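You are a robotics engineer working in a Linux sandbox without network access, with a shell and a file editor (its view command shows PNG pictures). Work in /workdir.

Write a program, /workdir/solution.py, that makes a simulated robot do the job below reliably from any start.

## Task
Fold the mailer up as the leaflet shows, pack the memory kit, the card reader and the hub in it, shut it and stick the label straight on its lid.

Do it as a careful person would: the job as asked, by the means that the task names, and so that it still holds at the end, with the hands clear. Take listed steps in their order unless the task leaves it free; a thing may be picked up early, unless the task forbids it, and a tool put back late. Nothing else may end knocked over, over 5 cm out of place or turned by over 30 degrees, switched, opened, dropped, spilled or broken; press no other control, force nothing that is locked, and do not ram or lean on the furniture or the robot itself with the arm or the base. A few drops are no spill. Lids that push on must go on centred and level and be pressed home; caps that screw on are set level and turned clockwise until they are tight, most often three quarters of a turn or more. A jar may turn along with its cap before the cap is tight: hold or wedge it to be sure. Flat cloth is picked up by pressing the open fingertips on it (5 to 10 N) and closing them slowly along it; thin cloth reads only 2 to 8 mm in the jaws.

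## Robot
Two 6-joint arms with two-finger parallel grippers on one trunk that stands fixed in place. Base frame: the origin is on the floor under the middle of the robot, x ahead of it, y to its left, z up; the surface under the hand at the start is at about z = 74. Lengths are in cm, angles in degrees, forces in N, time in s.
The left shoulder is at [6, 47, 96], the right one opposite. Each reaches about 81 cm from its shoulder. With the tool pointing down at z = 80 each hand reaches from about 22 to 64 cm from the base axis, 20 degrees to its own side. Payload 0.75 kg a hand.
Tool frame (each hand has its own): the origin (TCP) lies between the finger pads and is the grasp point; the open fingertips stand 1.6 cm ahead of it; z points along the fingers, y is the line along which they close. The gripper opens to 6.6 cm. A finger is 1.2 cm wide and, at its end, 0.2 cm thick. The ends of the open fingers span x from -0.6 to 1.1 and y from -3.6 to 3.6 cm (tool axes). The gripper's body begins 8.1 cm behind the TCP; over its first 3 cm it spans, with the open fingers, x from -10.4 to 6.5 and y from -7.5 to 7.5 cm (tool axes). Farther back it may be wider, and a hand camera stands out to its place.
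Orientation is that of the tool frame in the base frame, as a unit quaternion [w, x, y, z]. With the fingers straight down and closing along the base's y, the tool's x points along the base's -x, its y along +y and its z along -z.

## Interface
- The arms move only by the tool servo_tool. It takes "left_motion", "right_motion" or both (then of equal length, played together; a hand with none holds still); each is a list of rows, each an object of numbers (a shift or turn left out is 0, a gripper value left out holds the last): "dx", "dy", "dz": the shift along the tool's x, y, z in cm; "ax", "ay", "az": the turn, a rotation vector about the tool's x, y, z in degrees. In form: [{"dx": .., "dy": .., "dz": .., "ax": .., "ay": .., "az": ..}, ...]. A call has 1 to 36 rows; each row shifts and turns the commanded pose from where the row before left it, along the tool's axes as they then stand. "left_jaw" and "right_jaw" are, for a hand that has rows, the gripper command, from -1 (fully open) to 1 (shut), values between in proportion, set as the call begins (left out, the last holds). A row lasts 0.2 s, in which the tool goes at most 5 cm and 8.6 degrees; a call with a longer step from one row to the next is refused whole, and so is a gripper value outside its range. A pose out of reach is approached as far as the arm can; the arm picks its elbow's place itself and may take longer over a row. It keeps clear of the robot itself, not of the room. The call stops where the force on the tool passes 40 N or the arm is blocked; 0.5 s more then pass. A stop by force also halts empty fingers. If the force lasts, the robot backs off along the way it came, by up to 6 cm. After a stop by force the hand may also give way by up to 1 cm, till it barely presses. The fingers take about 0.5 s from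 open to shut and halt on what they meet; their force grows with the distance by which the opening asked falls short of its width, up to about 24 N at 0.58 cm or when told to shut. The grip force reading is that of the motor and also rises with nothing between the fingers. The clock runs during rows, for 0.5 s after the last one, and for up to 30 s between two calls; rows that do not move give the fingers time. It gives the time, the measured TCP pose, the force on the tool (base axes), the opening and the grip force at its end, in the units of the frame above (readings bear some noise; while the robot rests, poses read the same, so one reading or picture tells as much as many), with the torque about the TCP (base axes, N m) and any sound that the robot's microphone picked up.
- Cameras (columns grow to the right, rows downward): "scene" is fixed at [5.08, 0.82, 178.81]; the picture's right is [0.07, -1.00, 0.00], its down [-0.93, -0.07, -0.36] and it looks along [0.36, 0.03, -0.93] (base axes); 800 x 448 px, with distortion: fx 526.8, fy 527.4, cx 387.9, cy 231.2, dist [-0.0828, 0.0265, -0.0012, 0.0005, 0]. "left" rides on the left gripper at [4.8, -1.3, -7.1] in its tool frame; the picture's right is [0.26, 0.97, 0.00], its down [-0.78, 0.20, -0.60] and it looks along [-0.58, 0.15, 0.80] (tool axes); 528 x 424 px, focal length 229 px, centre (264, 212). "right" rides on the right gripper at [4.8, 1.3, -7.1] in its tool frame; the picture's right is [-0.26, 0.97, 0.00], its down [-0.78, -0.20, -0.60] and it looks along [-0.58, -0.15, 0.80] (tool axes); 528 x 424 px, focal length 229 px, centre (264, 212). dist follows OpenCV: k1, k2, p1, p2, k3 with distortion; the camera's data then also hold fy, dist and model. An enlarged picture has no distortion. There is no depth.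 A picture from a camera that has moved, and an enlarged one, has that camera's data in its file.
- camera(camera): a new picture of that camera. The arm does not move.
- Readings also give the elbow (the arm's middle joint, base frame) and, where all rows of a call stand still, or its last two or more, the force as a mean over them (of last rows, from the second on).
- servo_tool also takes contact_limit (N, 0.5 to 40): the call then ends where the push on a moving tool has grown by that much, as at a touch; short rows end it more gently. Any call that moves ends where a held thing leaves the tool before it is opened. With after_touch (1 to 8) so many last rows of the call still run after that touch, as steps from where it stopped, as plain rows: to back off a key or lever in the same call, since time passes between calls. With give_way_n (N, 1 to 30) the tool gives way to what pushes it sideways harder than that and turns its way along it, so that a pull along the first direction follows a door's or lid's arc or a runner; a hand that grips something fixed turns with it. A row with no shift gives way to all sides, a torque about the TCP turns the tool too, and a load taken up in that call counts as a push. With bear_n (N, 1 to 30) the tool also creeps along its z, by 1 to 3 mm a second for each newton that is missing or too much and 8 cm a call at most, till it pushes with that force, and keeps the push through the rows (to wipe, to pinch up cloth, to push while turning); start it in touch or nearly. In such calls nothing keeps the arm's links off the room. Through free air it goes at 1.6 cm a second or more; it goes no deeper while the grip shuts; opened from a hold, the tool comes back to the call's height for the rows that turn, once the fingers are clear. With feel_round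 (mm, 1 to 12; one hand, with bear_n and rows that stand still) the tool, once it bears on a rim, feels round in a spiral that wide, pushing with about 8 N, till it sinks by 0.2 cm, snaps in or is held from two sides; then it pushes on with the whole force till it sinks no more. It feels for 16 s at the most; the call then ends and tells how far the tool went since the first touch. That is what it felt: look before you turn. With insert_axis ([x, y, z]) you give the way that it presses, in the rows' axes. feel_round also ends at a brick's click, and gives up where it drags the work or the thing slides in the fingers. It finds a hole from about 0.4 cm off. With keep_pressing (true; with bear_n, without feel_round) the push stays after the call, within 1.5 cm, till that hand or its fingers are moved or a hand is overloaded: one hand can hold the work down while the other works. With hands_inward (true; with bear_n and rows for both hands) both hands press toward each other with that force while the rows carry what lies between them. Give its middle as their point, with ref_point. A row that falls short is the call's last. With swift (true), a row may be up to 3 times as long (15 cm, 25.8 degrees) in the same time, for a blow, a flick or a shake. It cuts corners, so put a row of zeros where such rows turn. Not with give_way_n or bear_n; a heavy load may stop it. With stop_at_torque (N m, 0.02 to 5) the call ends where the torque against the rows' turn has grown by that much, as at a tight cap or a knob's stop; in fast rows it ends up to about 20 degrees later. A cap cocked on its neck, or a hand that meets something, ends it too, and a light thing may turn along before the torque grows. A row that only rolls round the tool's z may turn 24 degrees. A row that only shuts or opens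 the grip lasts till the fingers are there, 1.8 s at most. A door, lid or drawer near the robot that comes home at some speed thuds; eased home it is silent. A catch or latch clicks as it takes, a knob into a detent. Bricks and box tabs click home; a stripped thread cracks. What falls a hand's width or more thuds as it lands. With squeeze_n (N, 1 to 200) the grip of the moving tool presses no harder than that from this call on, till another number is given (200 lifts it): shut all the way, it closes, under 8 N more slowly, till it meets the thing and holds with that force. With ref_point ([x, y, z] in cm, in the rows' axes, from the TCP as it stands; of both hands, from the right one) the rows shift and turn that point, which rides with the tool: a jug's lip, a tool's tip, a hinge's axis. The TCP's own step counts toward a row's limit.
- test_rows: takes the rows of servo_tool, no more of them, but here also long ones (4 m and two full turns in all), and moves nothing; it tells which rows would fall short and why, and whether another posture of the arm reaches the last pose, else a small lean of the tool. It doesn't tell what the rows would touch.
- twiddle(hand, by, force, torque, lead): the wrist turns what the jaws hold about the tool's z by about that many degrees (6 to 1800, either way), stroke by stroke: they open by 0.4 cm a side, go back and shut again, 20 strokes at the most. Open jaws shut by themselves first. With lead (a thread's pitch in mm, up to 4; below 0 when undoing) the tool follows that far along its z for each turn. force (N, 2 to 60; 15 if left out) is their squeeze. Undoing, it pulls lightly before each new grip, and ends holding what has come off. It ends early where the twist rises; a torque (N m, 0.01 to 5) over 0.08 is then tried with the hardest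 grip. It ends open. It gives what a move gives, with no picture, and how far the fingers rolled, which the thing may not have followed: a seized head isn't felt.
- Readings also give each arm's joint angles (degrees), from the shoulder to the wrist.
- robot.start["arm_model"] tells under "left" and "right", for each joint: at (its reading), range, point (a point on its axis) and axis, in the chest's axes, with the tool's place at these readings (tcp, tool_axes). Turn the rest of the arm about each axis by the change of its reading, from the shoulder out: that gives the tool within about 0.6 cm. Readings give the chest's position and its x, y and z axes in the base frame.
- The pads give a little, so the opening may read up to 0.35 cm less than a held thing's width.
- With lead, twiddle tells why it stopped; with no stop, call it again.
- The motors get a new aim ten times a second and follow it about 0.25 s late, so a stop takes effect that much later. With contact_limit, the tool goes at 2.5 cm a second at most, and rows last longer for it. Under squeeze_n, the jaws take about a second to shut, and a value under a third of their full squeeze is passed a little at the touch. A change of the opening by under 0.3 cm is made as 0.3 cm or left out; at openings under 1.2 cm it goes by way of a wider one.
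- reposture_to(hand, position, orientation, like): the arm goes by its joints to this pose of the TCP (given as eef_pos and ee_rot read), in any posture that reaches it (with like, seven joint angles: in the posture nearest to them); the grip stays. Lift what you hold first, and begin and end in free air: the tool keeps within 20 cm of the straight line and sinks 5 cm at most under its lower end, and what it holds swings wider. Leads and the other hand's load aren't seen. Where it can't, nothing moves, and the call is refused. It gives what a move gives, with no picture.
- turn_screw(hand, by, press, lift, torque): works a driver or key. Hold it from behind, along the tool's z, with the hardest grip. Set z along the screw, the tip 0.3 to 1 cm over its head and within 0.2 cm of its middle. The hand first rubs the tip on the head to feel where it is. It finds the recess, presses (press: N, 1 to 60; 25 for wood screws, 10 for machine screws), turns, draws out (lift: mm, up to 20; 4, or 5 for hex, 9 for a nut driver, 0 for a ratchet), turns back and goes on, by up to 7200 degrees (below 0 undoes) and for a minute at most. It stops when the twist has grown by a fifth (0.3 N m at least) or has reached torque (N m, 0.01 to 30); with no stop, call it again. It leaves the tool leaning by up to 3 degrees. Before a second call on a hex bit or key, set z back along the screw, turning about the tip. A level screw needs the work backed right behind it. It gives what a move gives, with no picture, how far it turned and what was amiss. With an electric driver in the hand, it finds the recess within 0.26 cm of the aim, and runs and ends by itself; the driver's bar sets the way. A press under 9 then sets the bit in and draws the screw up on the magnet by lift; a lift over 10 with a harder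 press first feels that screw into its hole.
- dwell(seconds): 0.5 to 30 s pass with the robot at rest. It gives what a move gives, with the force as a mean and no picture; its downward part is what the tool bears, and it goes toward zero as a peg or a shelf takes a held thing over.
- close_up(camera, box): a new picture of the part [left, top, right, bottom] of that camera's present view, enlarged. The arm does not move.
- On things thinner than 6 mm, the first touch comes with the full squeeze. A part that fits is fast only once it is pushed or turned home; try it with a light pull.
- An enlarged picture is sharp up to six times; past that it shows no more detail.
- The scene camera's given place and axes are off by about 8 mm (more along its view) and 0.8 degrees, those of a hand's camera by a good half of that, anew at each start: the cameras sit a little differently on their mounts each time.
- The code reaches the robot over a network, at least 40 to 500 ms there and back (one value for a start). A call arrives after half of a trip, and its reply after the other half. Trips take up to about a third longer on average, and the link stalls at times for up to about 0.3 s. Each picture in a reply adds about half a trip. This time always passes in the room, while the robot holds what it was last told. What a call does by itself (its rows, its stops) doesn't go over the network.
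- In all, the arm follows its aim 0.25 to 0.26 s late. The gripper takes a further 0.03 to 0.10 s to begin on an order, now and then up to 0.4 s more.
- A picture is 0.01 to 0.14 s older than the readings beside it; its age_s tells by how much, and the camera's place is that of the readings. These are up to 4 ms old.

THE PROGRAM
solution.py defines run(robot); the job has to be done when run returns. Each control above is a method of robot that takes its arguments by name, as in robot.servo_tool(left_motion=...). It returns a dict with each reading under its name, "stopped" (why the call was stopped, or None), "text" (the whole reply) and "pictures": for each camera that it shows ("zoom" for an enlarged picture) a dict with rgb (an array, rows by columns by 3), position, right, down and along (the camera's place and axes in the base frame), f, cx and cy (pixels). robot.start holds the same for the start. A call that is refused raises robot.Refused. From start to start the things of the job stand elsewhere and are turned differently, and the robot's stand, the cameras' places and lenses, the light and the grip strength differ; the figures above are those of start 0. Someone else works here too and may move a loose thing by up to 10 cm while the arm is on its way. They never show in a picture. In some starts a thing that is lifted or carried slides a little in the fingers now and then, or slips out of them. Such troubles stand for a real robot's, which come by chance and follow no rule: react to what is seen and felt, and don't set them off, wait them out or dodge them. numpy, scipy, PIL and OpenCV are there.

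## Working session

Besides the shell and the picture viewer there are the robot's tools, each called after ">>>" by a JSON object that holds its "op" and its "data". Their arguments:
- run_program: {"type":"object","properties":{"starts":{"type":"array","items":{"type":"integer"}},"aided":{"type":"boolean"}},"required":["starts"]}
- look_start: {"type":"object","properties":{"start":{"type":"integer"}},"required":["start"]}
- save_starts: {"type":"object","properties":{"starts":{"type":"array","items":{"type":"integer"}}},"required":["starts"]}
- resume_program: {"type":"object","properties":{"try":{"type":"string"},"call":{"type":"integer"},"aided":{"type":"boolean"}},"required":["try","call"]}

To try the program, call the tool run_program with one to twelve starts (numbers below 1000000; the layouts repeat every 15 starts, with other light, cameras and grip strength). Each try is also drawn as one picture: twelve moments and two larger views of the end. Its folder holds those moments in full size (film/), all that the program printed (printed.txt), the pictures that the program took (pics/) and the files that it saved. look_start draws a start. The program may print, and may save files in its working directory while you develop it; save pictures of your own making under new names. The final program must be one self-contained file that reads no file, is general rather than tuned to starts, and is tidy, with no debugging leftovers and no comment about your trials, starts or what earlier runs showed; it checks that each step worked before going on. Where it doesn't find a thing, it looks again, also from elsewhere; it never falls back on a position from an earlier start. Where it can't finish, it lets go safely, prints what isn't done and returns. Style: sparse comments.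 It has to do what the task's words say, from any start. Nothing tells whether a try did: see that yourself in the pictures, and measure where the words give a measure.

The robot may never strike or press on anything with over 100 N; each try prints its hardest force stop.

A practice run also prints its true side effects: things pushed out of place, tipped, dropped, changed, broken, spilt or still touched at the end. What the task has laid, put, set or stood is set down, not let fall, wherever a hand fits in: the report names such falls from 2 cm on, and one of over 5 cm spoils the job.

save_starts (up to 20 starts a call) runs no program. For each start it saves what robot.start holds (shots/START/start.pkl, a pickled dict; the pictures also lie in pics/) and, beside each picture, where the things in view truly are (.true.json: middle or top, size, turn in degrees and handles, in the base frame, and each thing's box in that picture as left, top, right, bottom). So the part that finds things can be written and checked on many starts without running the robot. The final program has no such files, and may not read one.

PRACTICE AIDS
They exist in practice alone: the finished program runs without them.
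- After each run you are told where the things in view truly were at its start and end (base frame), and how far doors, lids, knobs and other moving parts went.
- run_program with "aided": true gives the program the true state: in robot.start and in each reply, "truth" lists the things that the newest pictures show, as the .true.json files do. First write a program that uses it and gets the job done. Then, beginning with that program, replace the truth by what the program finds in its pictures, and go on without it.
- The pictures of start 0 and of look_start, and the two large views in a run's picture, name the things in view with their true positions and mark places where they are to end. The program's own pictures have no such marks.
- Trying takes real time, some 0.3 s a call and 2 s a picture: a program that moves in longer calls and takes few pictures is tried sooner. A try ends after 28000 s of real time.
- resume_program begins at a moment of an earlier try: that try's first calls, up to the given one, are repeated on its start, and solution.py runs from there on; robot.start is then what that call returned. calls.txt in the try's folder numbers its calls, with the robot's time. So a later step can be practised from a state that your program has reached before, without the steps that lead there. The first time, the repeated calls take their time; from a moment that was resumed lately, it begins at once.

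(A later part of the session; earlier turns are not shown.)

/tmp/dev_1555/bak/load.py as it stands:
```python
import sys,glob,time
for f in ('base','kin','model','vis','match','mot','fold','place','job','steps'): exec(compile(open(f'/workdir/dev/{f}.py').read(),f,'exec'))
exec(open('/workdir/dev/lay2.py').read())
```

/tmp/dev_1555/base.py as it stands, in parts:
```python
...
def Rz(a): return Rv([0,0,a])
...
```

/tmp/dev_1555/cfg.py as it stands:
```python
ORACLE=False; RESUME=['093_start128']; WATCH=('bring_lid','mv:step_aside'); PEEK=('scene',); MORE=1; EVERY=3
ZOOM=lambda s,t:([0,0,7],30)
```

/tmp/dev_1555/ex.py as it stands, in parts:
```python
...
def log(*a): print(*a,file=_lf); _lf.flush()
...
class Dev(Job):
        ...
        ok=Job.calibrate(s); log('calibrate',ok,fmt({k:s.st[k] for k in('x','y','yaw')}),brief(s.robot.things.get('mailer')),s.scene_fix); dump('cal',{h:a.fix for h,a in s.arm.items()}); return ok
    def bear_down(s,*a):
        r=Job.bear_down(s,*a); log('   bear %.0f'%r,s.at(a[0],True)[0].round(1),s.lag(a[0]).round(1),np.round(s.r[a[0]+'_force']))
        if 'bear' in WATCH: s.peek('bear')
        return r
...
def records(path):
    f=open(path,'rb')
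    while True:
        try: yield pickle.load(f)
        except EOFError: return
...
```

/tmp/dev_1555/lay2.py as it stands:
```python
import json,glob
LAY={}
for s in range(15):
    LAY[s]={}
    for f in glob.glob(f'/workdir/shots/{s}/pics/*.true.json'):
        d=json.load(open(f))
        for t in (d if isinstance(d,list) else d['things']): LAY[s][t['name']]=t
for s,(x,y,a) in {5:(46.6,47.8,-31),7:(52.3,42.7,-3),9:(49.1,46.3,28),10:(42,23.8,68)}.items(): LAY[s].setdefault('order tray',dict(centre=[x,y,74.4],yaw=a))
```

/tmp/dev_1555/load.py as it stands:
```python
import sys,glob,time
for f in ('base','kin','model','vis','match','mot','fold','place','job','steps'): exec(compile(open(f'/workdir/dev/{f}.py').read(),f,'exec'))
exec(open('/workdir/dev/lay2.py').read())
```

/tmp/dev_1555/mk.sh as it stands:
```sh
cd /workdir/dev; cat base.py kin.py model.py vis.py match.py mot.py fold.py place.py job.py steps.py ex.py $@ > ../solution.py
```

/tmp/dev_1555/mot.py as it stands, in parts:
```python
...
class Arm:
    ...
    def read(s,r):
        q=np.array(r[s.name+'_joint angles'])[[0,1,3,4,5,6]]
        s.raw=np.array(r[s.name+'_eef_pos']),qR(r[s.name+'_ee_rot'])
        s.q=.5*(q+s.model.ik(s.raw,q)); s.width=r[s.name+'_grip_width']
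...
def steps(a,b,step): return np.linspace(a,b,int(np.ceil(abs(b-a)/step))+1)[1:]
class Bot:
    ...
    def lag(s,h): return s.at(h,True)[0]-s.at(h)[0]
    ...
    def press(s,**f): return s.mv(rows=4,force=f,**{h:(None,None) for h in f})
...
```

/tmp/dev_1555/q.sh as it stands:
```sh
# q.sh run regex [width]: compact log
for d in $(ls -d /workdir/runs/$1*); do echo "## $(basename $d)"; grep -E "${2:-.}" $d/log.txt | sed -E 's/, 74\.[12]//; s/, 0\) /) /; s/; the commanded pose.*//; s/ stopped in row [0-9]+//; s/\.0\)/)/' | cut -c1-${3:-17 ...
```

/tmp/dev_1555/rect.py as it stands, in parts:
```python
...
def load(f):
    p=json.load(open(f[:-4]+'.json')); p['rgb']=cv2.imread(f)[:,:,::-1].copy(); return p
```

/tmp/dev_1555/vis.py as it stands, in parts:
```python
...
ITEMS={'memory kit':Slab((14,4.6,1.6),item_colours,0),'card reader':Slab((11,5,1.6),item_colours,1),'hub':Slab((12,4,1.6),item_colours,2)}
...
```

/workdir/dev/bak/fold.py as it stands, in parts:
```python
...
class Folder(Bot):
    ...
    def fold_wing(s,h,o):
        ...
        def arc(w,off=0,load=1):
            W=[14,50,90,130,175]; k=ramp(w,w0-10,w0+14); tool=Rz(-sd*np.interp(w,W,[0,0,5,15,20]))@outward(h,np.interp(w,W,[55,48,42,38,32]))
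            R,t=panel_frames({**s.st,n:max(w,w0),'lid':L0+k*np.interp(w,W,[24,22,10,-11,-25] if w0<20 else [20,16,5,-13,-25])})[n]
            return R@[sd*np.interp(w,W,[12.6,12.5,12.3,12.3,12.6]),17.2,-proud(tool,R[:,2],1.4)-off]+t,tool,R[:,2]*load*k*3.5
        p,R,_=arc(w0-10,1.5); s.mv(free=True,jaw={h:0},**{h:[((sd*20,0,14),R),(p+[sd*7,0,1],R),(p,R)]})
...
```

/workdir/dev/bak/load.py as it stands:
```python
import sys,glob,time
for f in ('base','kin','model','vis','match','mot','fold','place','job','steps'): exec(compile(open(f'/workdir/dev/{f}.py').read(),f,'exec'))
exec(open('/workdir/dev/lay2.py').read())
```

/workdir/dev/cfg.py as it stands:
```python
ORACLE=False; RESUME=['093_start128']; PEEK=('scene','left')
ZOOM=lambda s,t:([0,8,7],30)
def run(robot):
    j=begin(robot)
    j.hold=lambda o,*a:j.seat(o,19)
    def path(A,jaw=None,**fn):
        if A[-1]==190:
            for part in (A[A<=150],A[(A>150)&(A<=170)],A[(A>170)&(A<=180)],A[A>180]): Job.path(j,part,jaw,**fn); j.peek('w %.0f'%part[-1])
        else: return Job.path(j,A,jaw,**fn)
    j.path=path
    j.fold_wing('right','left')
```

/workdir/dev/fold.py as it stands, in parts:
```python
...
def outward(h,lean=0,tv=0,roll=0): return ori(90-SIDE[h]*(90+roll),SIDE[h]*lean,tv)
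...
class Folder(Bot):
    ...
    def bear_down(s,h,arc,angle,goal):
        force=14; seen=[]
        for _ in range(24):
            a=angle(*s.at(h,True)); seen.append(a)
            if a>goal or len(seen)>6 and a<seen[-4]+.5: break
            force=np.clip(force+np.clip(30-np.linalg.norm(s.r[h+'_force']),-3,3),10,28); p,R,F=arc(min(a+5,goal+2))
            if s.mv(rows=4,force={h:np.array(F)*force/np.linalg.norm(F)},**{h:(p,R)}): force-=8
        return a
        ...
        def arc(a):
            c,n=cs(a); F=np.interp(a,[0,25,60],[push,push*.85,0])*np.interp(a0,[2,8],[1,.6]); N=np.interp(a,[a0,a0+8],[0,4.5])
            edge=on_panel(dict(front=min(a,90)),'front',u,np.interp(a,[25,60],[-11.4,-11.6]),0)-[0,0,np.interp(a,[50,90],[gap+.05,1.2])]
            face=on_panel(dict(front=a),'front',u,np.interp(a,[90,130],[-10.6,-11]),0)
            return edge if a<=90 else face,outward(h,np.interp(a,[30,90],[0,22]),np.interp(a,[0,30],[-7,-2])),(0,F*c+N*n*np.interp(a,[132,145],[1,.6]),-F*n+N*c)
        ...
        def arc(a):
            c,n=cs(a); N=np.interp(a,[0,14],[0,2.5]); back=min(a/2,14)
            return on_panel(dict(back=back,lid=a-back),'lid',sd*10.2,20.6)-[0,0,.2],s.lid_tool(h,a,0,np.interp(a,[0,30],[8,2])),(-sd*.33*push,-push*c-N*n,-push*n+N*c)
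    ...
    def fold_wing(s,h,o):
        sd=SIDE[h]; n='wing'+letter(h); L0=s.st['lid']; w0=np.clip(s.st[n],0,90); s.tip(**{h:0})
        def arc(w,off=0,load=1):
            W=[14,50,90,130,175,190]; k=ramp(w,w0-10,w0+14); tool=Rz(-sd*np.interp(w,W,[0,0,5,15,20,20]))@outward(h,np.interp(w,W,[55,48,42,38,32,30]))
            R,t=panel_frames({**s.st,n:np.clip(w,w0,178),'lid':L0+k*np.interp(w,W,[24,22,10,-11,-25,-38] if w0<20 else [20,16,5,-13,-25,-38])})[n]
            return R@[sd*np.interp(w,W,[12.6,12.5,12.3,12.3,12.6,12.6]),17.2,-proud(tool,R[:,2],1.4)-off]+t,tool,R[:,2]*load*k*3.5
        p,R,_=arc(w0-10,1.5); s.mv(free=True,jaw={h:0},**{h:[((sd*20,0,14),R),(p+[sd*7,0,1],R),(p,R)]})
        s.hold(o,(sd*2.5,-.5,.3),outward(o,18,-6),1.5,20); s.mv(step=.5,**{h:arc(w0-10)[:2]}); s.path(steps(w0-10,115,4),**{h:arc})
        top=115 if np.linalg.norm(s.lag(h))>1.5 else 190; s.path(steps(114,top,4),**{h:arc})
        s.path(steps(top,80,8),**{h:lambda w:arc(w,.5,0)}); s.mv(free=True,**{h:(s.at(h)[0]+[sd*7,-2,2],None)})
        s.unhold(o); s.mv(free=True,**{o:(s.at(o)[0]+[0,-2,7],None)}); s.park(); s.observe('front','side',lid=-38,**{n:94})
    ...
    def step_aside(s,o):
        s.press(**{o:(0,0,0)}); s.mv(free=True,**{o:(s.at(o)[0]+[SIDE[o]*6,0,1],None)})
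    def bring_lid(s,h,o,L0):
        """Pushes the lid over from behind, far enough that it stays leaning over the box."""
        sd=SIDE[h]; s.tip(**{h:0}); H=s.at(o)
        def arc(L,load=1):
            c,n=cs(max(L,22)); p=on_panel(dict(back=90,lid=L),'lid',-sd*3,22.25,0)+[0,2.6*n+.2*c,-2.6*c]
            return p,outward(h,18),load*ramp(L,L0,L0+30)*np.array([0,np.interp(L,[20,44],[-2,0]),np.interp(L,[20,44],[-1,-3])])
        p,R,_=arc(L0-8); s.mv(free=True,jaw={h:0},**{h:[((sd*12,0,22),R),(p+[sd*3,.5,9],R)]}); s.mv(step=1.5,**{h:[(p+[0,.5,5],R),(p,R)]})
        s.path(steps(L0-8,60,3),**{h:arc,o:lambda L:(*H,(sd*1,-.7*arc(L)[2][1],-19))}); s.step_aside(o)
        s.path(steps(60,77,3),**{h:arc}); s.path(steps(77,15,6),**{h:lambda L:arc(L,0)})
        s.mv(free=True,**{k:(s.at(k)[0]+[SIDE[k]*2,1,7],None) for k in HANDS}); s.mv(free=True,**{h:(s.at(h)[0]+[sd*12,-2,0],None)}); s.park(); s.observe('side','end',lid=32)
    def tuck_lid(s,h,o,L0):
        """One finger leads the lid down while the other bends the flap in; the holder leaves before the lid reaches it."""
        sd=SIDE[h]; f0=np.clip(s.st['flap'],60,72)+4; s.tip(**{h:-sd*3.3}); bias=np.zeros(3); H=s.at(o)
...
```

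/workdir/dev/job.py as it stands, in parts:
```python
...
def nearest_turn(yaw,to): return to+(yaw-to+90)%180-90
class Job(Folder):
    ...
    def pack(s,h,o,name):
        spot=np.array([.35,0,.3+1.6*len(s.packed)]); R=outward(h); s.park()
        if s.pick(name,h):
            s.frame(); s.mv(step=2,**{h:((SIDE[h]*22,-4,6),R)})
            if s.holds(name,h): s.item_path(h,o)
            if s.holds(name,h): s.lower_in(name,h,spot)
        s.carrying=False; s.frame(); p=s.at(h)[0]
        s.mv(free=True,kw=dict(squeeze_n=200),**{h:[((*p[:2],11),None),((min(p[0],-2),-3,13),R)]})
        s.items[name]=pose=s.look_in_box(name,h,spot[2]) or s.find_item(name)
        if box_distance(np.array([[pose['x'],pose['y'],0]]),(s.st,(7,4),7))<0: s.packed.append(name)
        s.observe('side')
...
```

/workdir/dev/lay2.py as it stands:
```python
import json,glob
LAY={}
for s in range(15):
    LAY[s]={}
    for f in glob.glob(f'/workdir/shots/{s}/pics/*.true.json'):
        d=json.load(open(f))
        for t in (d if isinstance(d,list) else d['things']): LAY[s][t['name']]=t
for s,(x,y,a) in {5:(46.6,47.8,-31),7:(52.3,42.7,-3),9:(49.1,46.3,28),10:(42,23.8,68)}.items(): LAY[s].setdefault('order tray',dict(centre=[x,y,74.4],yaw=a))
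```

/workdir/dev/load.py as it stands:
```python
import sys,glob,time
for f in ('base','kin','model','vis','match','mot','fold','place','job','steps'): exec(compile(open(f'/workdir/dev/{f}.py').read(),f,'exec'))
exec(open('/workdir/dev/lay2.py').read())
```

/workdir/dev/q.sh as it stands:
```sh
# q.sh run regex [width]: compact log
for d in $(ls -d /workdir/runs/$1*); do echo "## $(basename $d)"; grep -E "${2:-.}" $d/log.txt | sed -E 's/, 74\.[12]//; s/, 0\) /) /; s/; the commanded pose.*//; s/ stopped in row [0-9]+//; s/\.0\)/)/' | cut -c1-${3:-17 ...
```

>>> {"op": "resume_program", "data": {"try": "runs/093_start128", "call": 623, "aided": true}}

```text
start 128: the program ran to its end; ended at 1012 s after 36 calls; force stops 0; side effects: none; picture: runs/103_start128/film.png
truly, at the start (base frame, cm): mailer middle [37.3, -8.7, 74.1], turned -109.0 degrees; memory kit middle [52.2, 21.3, 75.2], turned 172.0 degrees; mailer inside top [37.7, -8.9, 74.3], turned -109.0 degrees; card reader middle [53.2, 28.8, 75.2], turned 172.0 degrees; hub middle [54.2, 36.3, 75.2], turned 172.0 degrees; label middle [42.3, -41.3, 81.5], turned -69.0 degrees; mailer front wall middle [29.1, -6.0, 74.1], turned to 0.0 degrees (shut 90.0, open 0.0); mailer right outer wall middle [33.3, -20.7, 74.1], turned to -0.0 degrees (shut 90.0, open 0.0); mailer right front ear middle [25.6, -16.8, 74.1], turned to -0.0 degrees (shut 90.0, open 0.0); mailer back wall middle [45.5, -11.5, 74.1], turned to -0.0 degrees (shut 90.0, open 0.0); mailer right wall top middle [32.1, -24.1, 74.1], turned to 0.0 degrees (shut 90.0, open 0.0); mailer right back ear middle [41.7, -22.2, 74.1], turned to 0.0 degrees (shut 90.0, open 0.0); mailer right inner wall middle [31.0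, -27.4, 74.1], turned to 0.0 degrees (shut 90.0, open 0.0); mailer left front ear middle [32.8, 4.8, 74.1], turned to -0.0 degrees (shut 90.0, open 0.0); mailer left outer wall middle [41.3, 3.2, 74.1], turned to -0.0 degrees (shut 90.0, open 0.0); mailer left back ear middle [49.0, -0.6, 74.1], turned to 0.0 degrees (shut 90.0, open 0.0)
truly, at the end (base frame, cm): mailer middle [34.8, 6.6, 74.2], turned -88.0 degrees; memory kit middle [34.8, 6.1, 75.1], turned 92.0 degrees; card reader middle [34.9, 6.6, 76.7], turned 93.0 degrees; hub middle [34.6, 6.3, 78.3], turned 92.0 degrees; label middle [42.3, -41.3, 81.5], turned -69.0 degrees; mailer left wall top middle [34.6, 15.6, 80.6], turned to 94.9 degrees (shut 90.0, open 0.0); mailer right wall top middle [35.1, -2.4, 80.7], turned to 79.7 degrees (shut 90.0, open 0.0); mailer left lid wing middle [42.0, 15.1, 86.1], turned to 89.0 degrees (shut 90.0, open 0.0); mailer right lid wing middle [42.5, -0.9, 86.1], turned to 100.2 degrees (shut 90.0, open 0.0); mailer left outer wall middle [34.5, 16.0, 77.4], turned to 89.6 degrees (shut 90.0, open 0.0); mailer right outer wall middle [35.1, -2.7, 77.4], turned to 89.7 degrees (shut 90.0, open 0.0); mailer left front ear middle [31.5, 15.5, 77.3], turned to 89.5 degrees (shut 90.0, open 0.0); mailer right front ear middle [32.1, -2.5, 77.3], turned to 89.5 degrees (shut 90.0, open 0.0); mailer right inner wall middle [35.1, -2.0, 77.6], turned to 99.6 degrees (shut 90.0, open 0.0); mailer left inner wall middle [34.6, 15.3, 77.4], turned to 84.5 degrees (shut 90.0, open 0.0); mailer left back ear middle [37.6, 15.7, 77.3], turned to 89.5 degrees (shut 90.0, open 0.0)
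truly, parts that move: mailer front wall turns from 90 (shut) to 0 (open) degrees: 0 at the start, 0 to 89.4 on the way, 89.4 at the end; mailer right outer wall turns from 90 (shut) to 0 (open) degrees: -0 at the start, -0 to 89.7 on the way, 89.7 at the end; mailer right front ear turns from 90 (shut) to 0 (open) degrees: -0 at the start, -0 to 89.5 on the way, 89.5 at the end; mailer back wall turns from 90 (shut) to 0 (open) degrees: -0 at the start, -0 to 89.2 on the way, 89.2 at the end; mailer right wall top turns from 90 (shut) to 0 (open) degrees: 0 at the start, 0 to 79.7 on the way, 79.7 at the end; mailer right back ear turns from 90 (shut) to 0 (open) degrees: 0 at the start, 0 to 89.5 on the way, 89.5 at the end; mailer right inner wall turns from 90 (shut) to 0 (open) degrees: 0 at the start, 0 to 99.6 on the way, 99.6 at the end; mailer left front ear turns from 90 (shut) to 0 (open) degrees: -0 at the start, -0 to 89.5 on the way, 89.5 at the end
```

```bash
cd /workdir/dev; sh q.sh 103 . 260
```

```text
## 103_start128
resume 093_start128 22 1.1
   seat left other width 0.00 lag [-0.04 -0.21  0.14]
    . w 150 (34.8, 6.6, -88) lid=-52 wingR=157 | l[-8.2  0.4  7.2][0.2 0.4 0.2][ 0 -3 20] r[ 5.   9.1 11.2][ 0.4  0.3 -0.2][11 -7  1]
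    . w 170 (34.8, 6.6, -88) lid=-67 wingR=172 | l[-8.2  0.3  7.1][0.2 0.3 0. ][ 0 -1 18] r[ 4.4 10.4  9.5][ 0.6  0.6 -0.4][11 -9  2]
    . w 178 (34.8, 6.6, -88) lid=-75 | l[-8.2  0.3  7. ][ 0.2  0.3 -0. ][ 0 -2 19] r[ 4.4 10.8  8.8][ 0.7  0.6 -0.4][10 -9  3]
    . w 190 (34.8, 6.6, -88) lid=-85 | l[-8.2  0.3  7. ][ 0.2  0.3 -0. ][ 0 -3 19] r[ 4.4 11.2  7.8][ 0.7  0.6 -0.5][11 -9  3]
  fold_wing t1006 (34.8, 6.6, -88) d(0.0 -0.1 -0.7) lid=(-43) innerR=100(88) wingR=100(114) innerL=84(95)
```

```bash
cd /workdir/dev; cat vis.py; grep -n '\[9\]' ../runs/093_start128/log.txt
```

```text
TABLE=74.
def ramp(x,a,b): return np.clip((x-a)/(b-a),0,1)
class View:
    """A white-balanced picture with its camera; fix is a turn and a shift that correct the camera's place."""
    def __init__(s,pic,gain=1,sd=(.8,.8)):
        s.pic=pic; s.pos0=s.pivot=np.array(pic['position'],float); s.fix=np.zeros(6); s.sd=np.repeat(sd,3); s.cache={}
        u,_,vt=np.linalg.svd(np.array([pic['right'],pic['down'],pic['along']],float).T); s.R0=u@vt
        raw=cv2.GaussianBlur(pic['rgb'].astype(np.float32),(0,0),.8); im=(raw+8)*np.float32(gain)
        clipped=ramp(raw[...,0],244,251)*ramp(im[...,1]-im[...,2],14,26); im[...,0]=np.maximum(im[...,0],1.1*im[...,1]*clipped)
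        s.red=np.log(im[...,0]/im[...,1]); s.blue=np.log(im[...,2]/im[...,1]); s.im=im-8; s.shape=im.shape[:2]; s.hidden=np.zeros(s.shape,np.uint8)
        s.lit=ramp(s.im.max(2),28,42); s.mat=ramp(s.red,-.03,-.08)*ramp(s.red,-.6,-.45)*ramp(s.blue,.12,.05)*s.lit
        greens=s.im[...,1][(s.red<-.09)&(s.im[...,1]>90)]; s.level=np.percentile(greens,75) if len(greens)>3000 else 160
    def maps(s,colours):
        if colours not in s.cache: s.cache[colours]=[m.astype(np.float32) for m in colours(s)]
        return s.cache[colours]
    def place(s,fix=None):
        fix=s.fix if fix is None else fix; S=cv2.Rodrigues(np.radians(fix[:3]))[0]
        return s.pivot+S@(s.pos0-s.pivot)+fix[3:],S@s.R0
    def local(s,P,fix=None):
        p,R=s.place(fix); return (P-p)@R
    def pixel(s,Q):
        c=s.pic; z=np.maximum(Q[...,2],.5); x,y=Q[...,0]/z,Q[...,1]/z
        if 'dist' in c:
            k1,k2,p1,p2,k3=c['dist']; r=np.minimum(x*x+y*y,1.5); k=1+r*(k1+r*(k2+r*k3))
            x,y=x*k+2*p1*x*y+p2*(r+2*x*x),y*k+p1*(r+2*y*y)+2*p2*x*y
        return np.stack([c['cx']-.5+c['f']*x,c['cy']-.5+c.get('fy',c['f'])*y],-1)
    def project(s,P,fix=None): return s.pixel(s.local(P,fix))
    def sample(s,im,px):
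        px=np.asarray(px,np.float32); q=px.reshape(len(px),-1,2)
        return cv2.remap(im,q[...,0],q[...,1],cv2.INTER_LINEAR).reshape(px.shape[:-1]+im.shape[2:])
    def fill(s,mask,P,value=1):
        Q=s.local(P); near=Q[:,2]<1
        if near.all(): return
        if near.any():
            a,b=Q[near][:,None],Q[~near][None]
            Q=np.vstack([Q[~near],(a+(b-a)*((1-a[...,2])/(b[...,2]-a[...,2]))[...,None]).reshape(-1,3)])
        cv2.fillConvexPoly(mask,cv2.convexHull(np.int32(np.round(s.pixel(Q)*8))),value,shift=3)
def white_balance(pic):
    """The gains that give the mat its usual green in this camera."""
    v=View(pic); Q=v.local(np.array([(x,y,TABLE) for x in range(22,60) for y in range(-45,56)])); px=v.pixel(Q[Q[:,2]>5])
    green,red,blue=(v.sample(im,px) for im in(v.im[...,1],v.red,v.blue)); lit=(green>80)&(green<248)
    mat=lit&(np.abs(red-np.percentile(red[lit],20))<.04)
    return np.exp([-.145-np.median(red[mat]),0,-.08-np.median(blue[mat])])
def card_colours(v):
    """How much each pixel looks like the thing, how much like its background, and a signal that falls across its edge."""
    card=ramp(v.red,-.02,.03)*ramp(v.red,.55,.45)*ramp(v.blue,-.04,-.09)*ramp(v.blue,-.75,-.6)*v.lit
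    return card,v.mat,v.im[...,0]-v.im[...,1]
def hues(v):
    """The colours that tell the three items apart, and those that they share: orange print and glare."""
    bright=v.im[...,1]/v.level; tint=v.blue+.7*v.red
    red=ramp(v.red,.08,.15)*ramp(tint,0,.07); blue=ramp(v.blue,.08,.15)*ramp(tint,0,.05)*(1-red)
    cyan=ramp(v.red,-.13,-.2)*ramp(v.blue,-.02,.03)*(1-blue)*ramp(bright,.6,.8)
    gold=ramp(v.blue-.5*np.minimum(bright-1,0),-.3,-.38)*ramp(bright,.45,.55)
    return red*v.lit,blue*v.lit,np.maximum(gold*ramp(v.blue+4.5*v.red,.05,-.05),cyan),np.maximum(gold,ramp(bright,1.1,1.2)*ramp(v.blue,-.18,-.12))
def item_colours(v):
    vivid=np.max(v.maps(hues),0); brown=ramp(v.red,.15,.25)*ramp(v.blue,-.1,-.2)
    return vivid,(1-vivid)*np.maximum(ramp(v.im[...,1],45,60),brown),vivid*100
def label_colours(v):
    white=ramp(v.im.min(2)/v.level,.95,1.08)*ramp(np.hypot(v.red,v.blue),.13,.08)
    return white,(1-white)*ramp(v.im[...,1],45,60),v.im.min(2)
def tray_colours(v): return 1-v.mat,v.mat,v.im[...,0]-v.im[...,1]
class Shape:
    """Flat parts of one thickness, to be matched with their outline in pictures."""
    def __init__(s,parts,thick,colours):
        s.parts=[np.array(p,float) for p in parts]; s.thick=thick; s.colours=colours; edges=[]
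        for i,A in enumerate(s.parts):
            for a,b in zip(A,np.roll(A,-1,0)):
                L=np.linalg.norm(b-a); k=max(1,int(L/.45)); t=(b-a)/L; o=np.array([t[1],-t[0]]); o*=np.sign(o@(a-A.mean(0)))
                edges+=[(i,*(a+(b-a)*(j+.5)/k),*t,*o) for j in range(k)]
        s.edges=np.array(edges)
    def frames(s,st): return (Rz(st['yaw'])@Rv([st.get('roll',0),st.get('pitch',0),0]))[None],np.array([[st['x'],st['y'],st['z']]])
    def mask(s,view,st):
        mask=np.zeros(view.shape,np.uint8)
        for A,R,t in zip(s.parts,*s.frames(st)): view.fill(mask,np.array([(u,v,w) for u,v in A for w in(0,s.thick)])@R.T+t)
        return mask
    def outline(s,view,st):
        R,t=s.frames(st); E=s.edges; i=E[:,0].astype(int); z=np.zeros((len(i),1))
        def world(p): return np.einsum('nij,nj->ni',R[i],p)+t[i]
        p=np.hstack([E[:,1:3],z+s.thick/2]); Q=view.local(world(p)); px=view.pixel(Q)
        d=view.project(world(p+.1*np.hstack([E[:,3:5],z])))-px
        n=np.c_[d[:,1],-d[:,0]]/(np.linalg.norm(d,axis=1)[:,None]+1e-9)
        n*=np.sign(((view.project(world(p+.1*np.hstack([E[:,5:7],z])))-px)*n).sum(1)+1e-9)[:,None]
        p[:,2]+=s.thick/2*np.sign(((view.project(world(p+[0,0,.1]))-px)*n).sum(1)); px=view.project(world(p))
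        mask=s.mask(view,st).astype(np.float32); h,w=mask.shape
        ok=(Q[:,2]>2)&(px>3).all(1)&(px<[w-4,h-4]).all(1)&(view.sample(mask,px[:,None]+n[:,None]*np.array([2,3.5])[:,None]).max(1)<.3)
        return i[ok],p[ok],px[ok],n[ok],Q[ok,2]/view.pic['f']
    def find_edges(s,view,px,n,reach):
        k=np.arange(-reach-4,reach+5.); line=px[:,None]+n[:,None]*k[:,None]; j=np.arange(4,len(k)-4); r=np.arange(len(px))
        inside,outside,signal=(view.sample(im,line) for im in view.maps(s.colours))
        score=np.minimum((inside[:,j-2]+inside[:,j-3])/2,(outside[:,j+2]+outside[:,j+3])/2)
        best=((score>.6)*((signal[:,j-1]-signal[:,j+1])+30)/(1+(k[j]/reach)**2*2)).argmax(1)
        w=best[:,None]+4+np.arange(-2,3); g=np.maximum(signal[r[:,None],w-1]-signal[r[:,None],w+1],0)**2+1e-6
        return (g*k[w]).sum(1)/g.sum(1),score[r,best]>.6
    def fit(s,views,st,sd,reaches=(16,10,6,4,3)):
        """Fits the entries of st named in sd, and the views' fixes, to the outline."""
        keys=list(sd); st={**dict.fromkeys(keys,0.),**st}; m=len(keys)
        x0=np.r_[[st[k] for k in keys],np.concatenate([v.fix for v in views])]; x=x0.copy()
        prior=np.r_[[sd[k] for k in keys],np.concatenate([v.sd for v in views])]
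        def state(x): return {**st,**dict(zip(keys,map(float,x)))}
        def residual(x):
            R,t=s.frames(state(x))
            return np.concatenate([((v.project(np.einsum('nij,nj->ni',R[i],p)+t[i],x[m+6*k:m+6*k+6])-px)*n).sum(1)/noise for k,(v,(i,p,px,n,noise)) in enumerate(zip(views,found))])
        for reach in reaches:
            found=[]; total=0
            for v in views:
                i,p,px,n,size=s.outline(v,state(x)); total+=len(i)
                d,ok=s.find_edges(v,px,n,reach) if len(i) else (np.zeros(0),np.zeros(0,bool))
                found.append((i[ok],p[ok],(px+n*d[:,None])[ok],n[ok],np.hypot(.5,.04/size[ok])))
            r=residual(x); J=np.array([(residual(x+e)-r)/.01 for e in np.eye(len(x))*.01]).T; dx=np.zeros(len(x))
            for _ in range(6):
                w=1/(1+((r+J@dx)/(reach/2.5))**2)/(reach/3)**2/4
                H=J.T@(J*w[:,None])+np.diag(prior**-2.); dx=-np.linalg.solve(H,J.T@(w*r)+(x-x0)/prior**2)
            x+=dx
            for k,v in enumerate(views): v.fix=x[m+6*k:m+6*k+6].copy()
        r=residual(x); hits=int((np.abs(r)<2).sum())
        return state(x),dict(hits=hits,share=hits/max(total,1),rms=np.sqrt(np.mean(np.minimum(r*r,9))) if len(r) else 9,sd=dict(zip(keys,np.sqrt(np.diag(np.linalg.inv(H))))),found=found)
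    def search(s,views,st,span,turn,step=1.):
        """The best place on a grid about st: the thing's colour inside the outline, the background's outside."""
        c=np.array([st['x'],st['y'],TABLE]); R,t=s.frames(st); probes=[]
        for v in views:
            i,p,px,n,_=s.outline(v,st); k=slice(None,None,max(1,len(i)//90)); inside,outside,_=v.maps(s.colours)
            if not len(i): continue
            P=(np.einsum('nij,nj->ni',R[i],p)+t[i])[k]; d=n[k]@v.place()[1][:,:2].T*.7*step
            probes.append((v,inside-outside,np.vstack([P-d,P+d])-c,np.repeat([1.,-1],len(P))))
        if not probes: return st
        g=np.arange(-span,span+.01,step); shifts=np.array([(x,y,0) for x in g for y in g]); best=(-1e9,0,0)
        for a in np.arange(-turn,turn+.01,3*step):
            score=sum(v.sample(im,v.project((P@Rz(a).T+c)[None]+shifts[:,None]))@sign for v,im,P,sign in probes)
            best=max(best,(score.max(),a,score.argmax()))
        return {**st,'x':st['x']+shifts[best[2],0],'y':st['y']+shifts[best[2],1],'yaw':st['yaw']+best[1]}
class Slab(Shape):
    def __init__(s,size,colours,hue=None):
        s.half=np.array(size[:2])/2; s.hue=hue; super().__init__([s.half*[(-1,-1),(1,-1),(1,1),(-1,1)]],size[2],colours)
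    def evidence(s,v):
        """For each pixel: how like this very slab it is, how like the mat, and whether it can be judged at all."""
        inside,outside,_=v.maps(s.colours)
        own=inside if s.hue is None else .3*inside+1.7*v.maps(hues)[s.hue]-sum(v.maps(hues)[:3])
        return np.dstack([own,v.mat,inside+outside]).astype(np.float32)
    def locate(s,views,z,xs,ys,on_mat=False,cell=.4):
        """Where in the given ranges of x and y the slab lies flat with its foot at z, and how well it shows."""
        x,y=np.meshgrid(np.arange(xs[0]-16,xs[1]+16,cell),np.arange(ys[0]-16,ys[1]+16,cell),indexing='ij'); total=0; best=(-9,0,0)
        for v in views:
            Q=v.local(np.stack([x,y,x*0+z+s.thick*.8],-1)); total=total+v.sample(s.evidence(v),np.where(Q[...,2:]>2,v.pixel(Q),-9))
        own,mat=(total[...,k]/np.maximum(total[...,2],1) for k in(0,1))
        mat=cv2.morphologyEx(np.uint8(mat>.7),cv2.MORPH_OPEN,np.ones((9,9)))
        if mat.any(): cv2.fillConvexPoly(mat,cv2.convexHull(cv2.findNonZero(mat)),1)
        grid=np.stack(np.meshgrid(*[np.arange(-10,10.01,cell)]*2,indexing='ij'),-1); allowed=(x>xs[0])&(x<xs[1])&(y>ys[0])&(y<ys[1])&(mat>=on_mat)
        for yaw in range(-180,0,4):
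            d=(np.abs(grid@Rz(yaw)[:2,:2])-s.half).max(2); kernels=[np.float32(k/k.sum()) for k in((d<0)&(d>-1.2),(d>.2)&(d<1.6))]
            score=np.where(allowed,cv2.filter2D(own,-1,kernels[0])-cv2.filter2D(np.maximum(own,0),-1,kernels[1]),-9)
            best=max(best,(score.max(),yaw,score.argmax()))
        return dict(x=x.flat[best[2]],y=y.flat[best[2]],z=z,yaw=best[1]),best[0]
class Mailer(Shape):
    def __init__(s):
        super().__init__([p[3] for p in PANELS.values()],.3,card_colours); u,v=np.abs(s.edges[:,1]),s.edges[:,2]
        s.corners=[np.array([(u,v,w) for u,v in A for w in(0,.3)]) for A in s.parts]
        s.edges=s.edges[~((u>22.6)&(np.abs(np.abs(v)-2.8)<1.2)|(v<-11.7)&(u<1.3))]
    def frames(s,st):
        G=Rz(st['yaw']); c=np.array([st['x'],st['y'],TABLE]); T=panel_frames(st)
        return np.array([G@T[n][0] for n in PANELS]),np.array([G@T[n][1]+c for n in PANELS])
class Sketch:
    """A coarse copy of a view, to score how well a folded mailer explains its colours and shades."""
    def __init__(s,view,k=4):
        def small(im): return cv2.resize(im.astype(np.float32),None,fx=1/k,fy=1/k,interpolation=cv2.INTER_AREA)
        card,mat,_=view.maps(card_colours); green=np.maximum(view.im[...,1],20); s.view=view; s.k=k
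        s.card=small(card); s.ground=small(np.maximum(mat,(1-card)*(1-view.hidden)*ramp(green/view.level,.6,.8))); s.shade=small(card*np.log(green/view.level))/(s.card+1e-3)
        y,x=(np.indices(s.card.shape,np.float32)+.5)*k; s.x=(x-view.pic['cx'])/view.pic['f']; s.y=(y-view.pic['cy'])/view.pic['f']
        s.layers={}; s.eye=view.place()
    def layer(s,i,R,t):
        key=i,R.tobytes(),t.tobytes()
        if key not in s.layers:
            R,t=s.eye[1].T@R,(t-s.eye[0])@s.eye[1]; Q=MAILER.corners[i]@R.T+t; px=(s.view.pixel(Q)+.5)/s.k-.5
            mask=np.zeros(s.card.shape,np.uint8); cv2.fillConvexPoly(mask,cv2.convexHull(np.int32(px*16)),1,shift=4)
            at=np.flatnonzero(mask); n=R[:,2]/(R[:,2]@t+.15+1e-6)
            s.layers[key]=at,np.clip(n[0]*s.x.flat[at]+n[1]*s.y.flat[at]+n[2],1/Q[:,2].max(),1/max(Q[:,2].min(),1))
        return s.layers[key]
    def misfit(s,frames):
        """The pixels on the wrong side of the outline, the spread of shades within each panel, and steep panels that look too bright."""
        near=np.zeros(s.card.size,np.float32); part=np.zeros(s.card.size,np.intp)
        for i,(R,t) in enumerate(zip(*frames)):
            at,z=s.layer(i,R,t); front=z>near[at]; at=at[front]; near[at]=z[front]; part[at]=i+1
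        at=np.flatnonzero(part); part=part[at]; card,shade=s.card.flat[at],s.shade.flat[at]
        mean=np.bincount(part,card*shade)/(np.bincount(part,card)+1e-3)
        R,t=frames; up=R[:,2,2]*np.sign(((s.eye[0]-t)*R[:,:,2]).sum(1)); glare=shade-np.interp(up,[.1,.4,.7],[-.32,-.15,.4])[part-1]
        return s.card.sum()-card.sum()+s.ground.flat[at].sum()+card@np.minimum(np.abs(shade-mean[part])*1.5+np.maximum(glare,0)*4,.9)
MAILER=Mailer(); LABEL=Slab((6,8,0),label_colours); TRAY=Slab((17,24,.8),tray_colours)
ITEMS={'memory kit':Slab((14,4.6,1.6),item_colours,0),'card reader':Slab((11,5,1.6),item_colours,1),'hub':Slab((12,4,1.6),item_colours,2)}
FINGER=np.array([[1.59,1.56,-2],[.81,.04,1.68],[-.17,0,1.6],[-1.42,.33,-2]])
def finger_outline(width):
    out=[]
    for side in(1,-1):
        for a,b,n,t0,t1 in zip(FINGER,FINGER[1:],(16,5,16),(0,.15,0),(1,.9,1)):
            out+=[[*((a+(b-a)*t+[0,width/2,0])*[1,side,1]),*((b-a)*[1,side,1]),side] for t in t0+(t1-t0)*(np.arange(n)+.5)/n]
    return np.array(out)
MOUNT_SD=np.repeat([.4,.5],3)
def fit_mount(view,grey,eye,width):
    """How the hand camera sits on the gripper, from the open fingers' dark outline; returns the fix and its residual function."""
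    S=finger_outline(width); x=np.zeros(6); r=np.arange(len(S)); grey=np.float32(grey/np.percentile(grey,70))
    proj=lambda x,P:view.pixel((P-eye[0]-x[3:])@Rv(x[:3])@eye[1])
    for reach in(44,36,30,20,12,8,5,3):
        px=proj(x,S[:,:3]); t=proj(x,S[:,:3]+.01*S[:,3:6])-px; n=np.c_[-t[:,1],t[:,0]]*S[:,6:]; n/=np.linalg.norm(n,axis=1)[:,None]
        k=np.arange(-reach-4,reach+5.); g=view.sample(grey,px[:,None]+n[:,None]*k[:,None]); j=np.arange(4,len(k)-4)
        step=(g[:,j+2]-g[:,j-2])*(g[:,j-3]<.58)*(g[:,j+3]>.62); best=(step/(1+(k[j]/reach)**2)).argmax(1)
        w=best[:,None]+4+np.arange(-2,3); e=np.maximum(g[r[:,None],w+1]-g[r[:,None],w-1],0)**2+1e-9
        ok=step[r,best]>.18; px=px+n*((e*k[w]).sum(1)/e.sum(1))[:,None]
        res=lambda x,ok=ok,px=px,n=n:((proj(x,S[ok,:3])-px[ok])*n[ok]).sum(1)/.7
        x=least_squares(lambda x:np.r_[res(x),x/MOUNT_SD],x,loss='soft_l1',f_scale=reach/3,max_nfev=8).x
    return x,res
63:== 16 [9] folding the right wing call 463 t722
```

```bash
cd /workdir/dev; cat > /tmp/off.py <<'E'
import pickle,glob,sys,numpy as np
exec(open('/workdir/dev/load.py').read())
for d in sorted(glob.glob('/workdir/runs/%s*'%sys.argv[1])):
    st=[x for x in records(d+'/data.pkl') if x[0]=='state' and len(x[2]['packed'])==3]
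    if not st: continue
    T=st[0][4]['things']; m=T['mailer']; out=[]
    for n in ITEMS:
        e=Rz(m['yaw']).T@(np.array(T[n]['centre'])-m['centre']); out.append('%5.1f %5.1f %4.1f %3.0f |'%(*e,nearest_turn(T[n]['yaw'],m['yaw'])-m['yaw']))
    print(d[-3:],*out)
E
python /tmp/off.py 093; python /tmp/off.py 09[012]
```

```text
Traceback (most recent call last):
  File "/tmp/off.py", line 4, in <module>
    st=[x for x in records(d+'/data.pkl') if x[0]=='state' and len(x[2]['packed'])==3]
                   ^^^^^^^
NameError: name 'records' is not defined
Traceback (most recent call last):
  File "/tmp/off.py", line 4, in <module>
    st=[x for x in records(d+'/data.pkl') if x[0]=='state' and len(x[2]['packed'])==3]
                   ^^^^^^^
NameError: name 'records' is not defined
```

```bash
cd /workdir/dev; cat load.py; sed -i "s#^exec.*#&\ndef records(p):\n    f=open(p,'rb')\n    while True:\n        try: yield pickle.load(f)\n        except EOFError: return#" /tmp/off.py; cp /tmp/off.py off.py; python off.py 093; python off.py 09[012]
```

```text
import sys,glob,time
for f in ('base','kin','model','vis','match','mot','fold','place','job','steps'): exec(compile(open(f'/workdir/dev/{f}.py').read(),f,'exec'))
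exec(open('/workdir/dev/lay2.py').read())
120   0.6   0.5  1.0  -1 |   0.8   0.3  2.6   0 |   0.1  -0.1  4.2   0 |
121   0.7   0.3  1.0   0 |   0.2  -0.1  2.6   0 |  -0.1  -0.1  4.2   0 |
123   0.5   0.5  1.0  -1 |   0.2  -0.1  2.6   0 |  -0.1   0.6  4.2   0 |
124   0.4  -0.0  1.0   0 |   0.3   0.9  2.6   0 |   0.0   0.3  4.2   0 |
125   0.5   0.0  1.0   0 |   0.7   0.4  2.6   0 |  -0.0   0.1  4.2  -1 |
126  -0.3  -0.1  1.0   0 |  -0.1  -0.1  2.6  -1 |  -0.3  -0.3  4.2  -1 |
127   0.1   0.1  1.0   1 |   0.2  -0.2  2.6   1 |   0.1   0.3  4.2   1 |
128   0.4  -0.0  1.0   0 |  -0.1   0.1  2.6   1 |   0.2  -0.2  4.2   0 |
129   0.6  -0.0  1.0   0 |   0.1  -0.1  2.6   0 |   0.0   0.3  4.2   0 |
132   0.5   0.6  1.0  -1 |   0.3  -0.1  2.6  -1 |   0.2   0.4  4.2  -1 |
134   0.3   0.6  1.0   0 |  -0.0  -0.1  2.6   0 |   0.2   0.2  4.2   0 |
t48   0.1   0.1  1.0   1 |  -0.4   0.6  2.6   0 |  -0.3  -0.0  4.2   0 |
t48   0.1   0.1  1.0   1 |  -0.4   0.6  2.6   0 |  -0.3  -0.0  4.2   0 |
t48   0.1   0.1  1.0   1 |  -0.4   0.6  2.6   0 |  -0.3  -0.0  4.2   0 |
```

```bash
cd /workdir/dev; python - <<'E'
def sub(f,a,b,n=1):
    t=open(f).read(); assert t.count(a)==n,(f,a,t.count(a)); open(f,'w').write(t.replace(a,b))
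sub('fold.py',"W=[14,50,90,130,175,190];","W=[14,50,90,130,175];")
sub('fold.py',"np.interp(w,W,[0,0,5,15,20,20]))@outward(h,np.interp(w,W,[55,48,42,38,32,30]))","np.interp(w,W,[0,0,5,15,20]))@outward(h,np.interp(w,W,[55,48,42,38,32]))")
sub('fold.py',"n:np.clip(w,w0,178),'lid':L0+k*np.interp(w,W,[24,22,10,-11,-25,-38] if w0<20 else [20,16,5,-13,-25,-38])","n:max(w,w0),'lid':L0+k*np.interp(w,W,[24,22,10,-11,-28] if w0<20 else [20,16,5,-13,-23])")
sub('fold.py',"[12.6,12.5,12.3,12.3,12.6,12.6]","[12.6,12.5,12.3,12.3,12.6]")
sub('fold.py',"else 190; s.path","else 175; s.path")
sub('fold.py',""",-19))}); s.step_aside(o)
        s.path(steps(60,77,3),**{h:arc}); s.path(steps(77,15,6),**{h:lambda L:arc(L,0)})
""",""",-19))})
        top=60 if np.linalg.norm(s.lag(h))>1.5 else 77
        if top>60: s.step_aside(o); s.path(steps(60,top,3),**{h:arc})
        s.path(steps(top,10,6),**{h:lambda L:arc(L,0)}); s.press(**{o:(0,0,0)})
""")
sub('job.py',"spot=np.array([.35,0,","spot=np.array([.1,0,")
sub('ex.py',"    def bear_down(s,*a):","    def step_aside(s,o): log('   aside',s.lag('left').round(1)); return Job.step_aside(s,o)\n    def bear_down(s,*a):")
E
echo 'ORACLE=False' > cfg.py; sh mk.sh cfg.py; python dry.py 3 2>&1 | tail -3
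```

```text
3 1087s  (40,6,-90) (33,10,-94) (37,2,-90) (31,10,-86) 
    hold:28 cardr 0.4; hold:29 cardr 0.5; prise_lid:73 cardr 0.5; prise_lid:74 cardr 0.5; raise_lid:83 cardr 0.5; haul_back:95 cardr 0.5; fold_ear:108 cardl 0.6; fold_ear:109 cardl 0.9; tuck_ears:123 cardr 1.1; seat:193 jumpr -25.7; fold_wing:202 hands 0.8; fold_wing:203 hands 0.9; set_down:157 cardl 0.8; set_down:159 cardl 0.8; set_down:160 cardl 0.8; bring_lid:226 cardl 0.8; bring_lid:227 cardl 0.2; tuck_lid:246 cardl 0.2; tuck_lid:248 cardl 0.3
```

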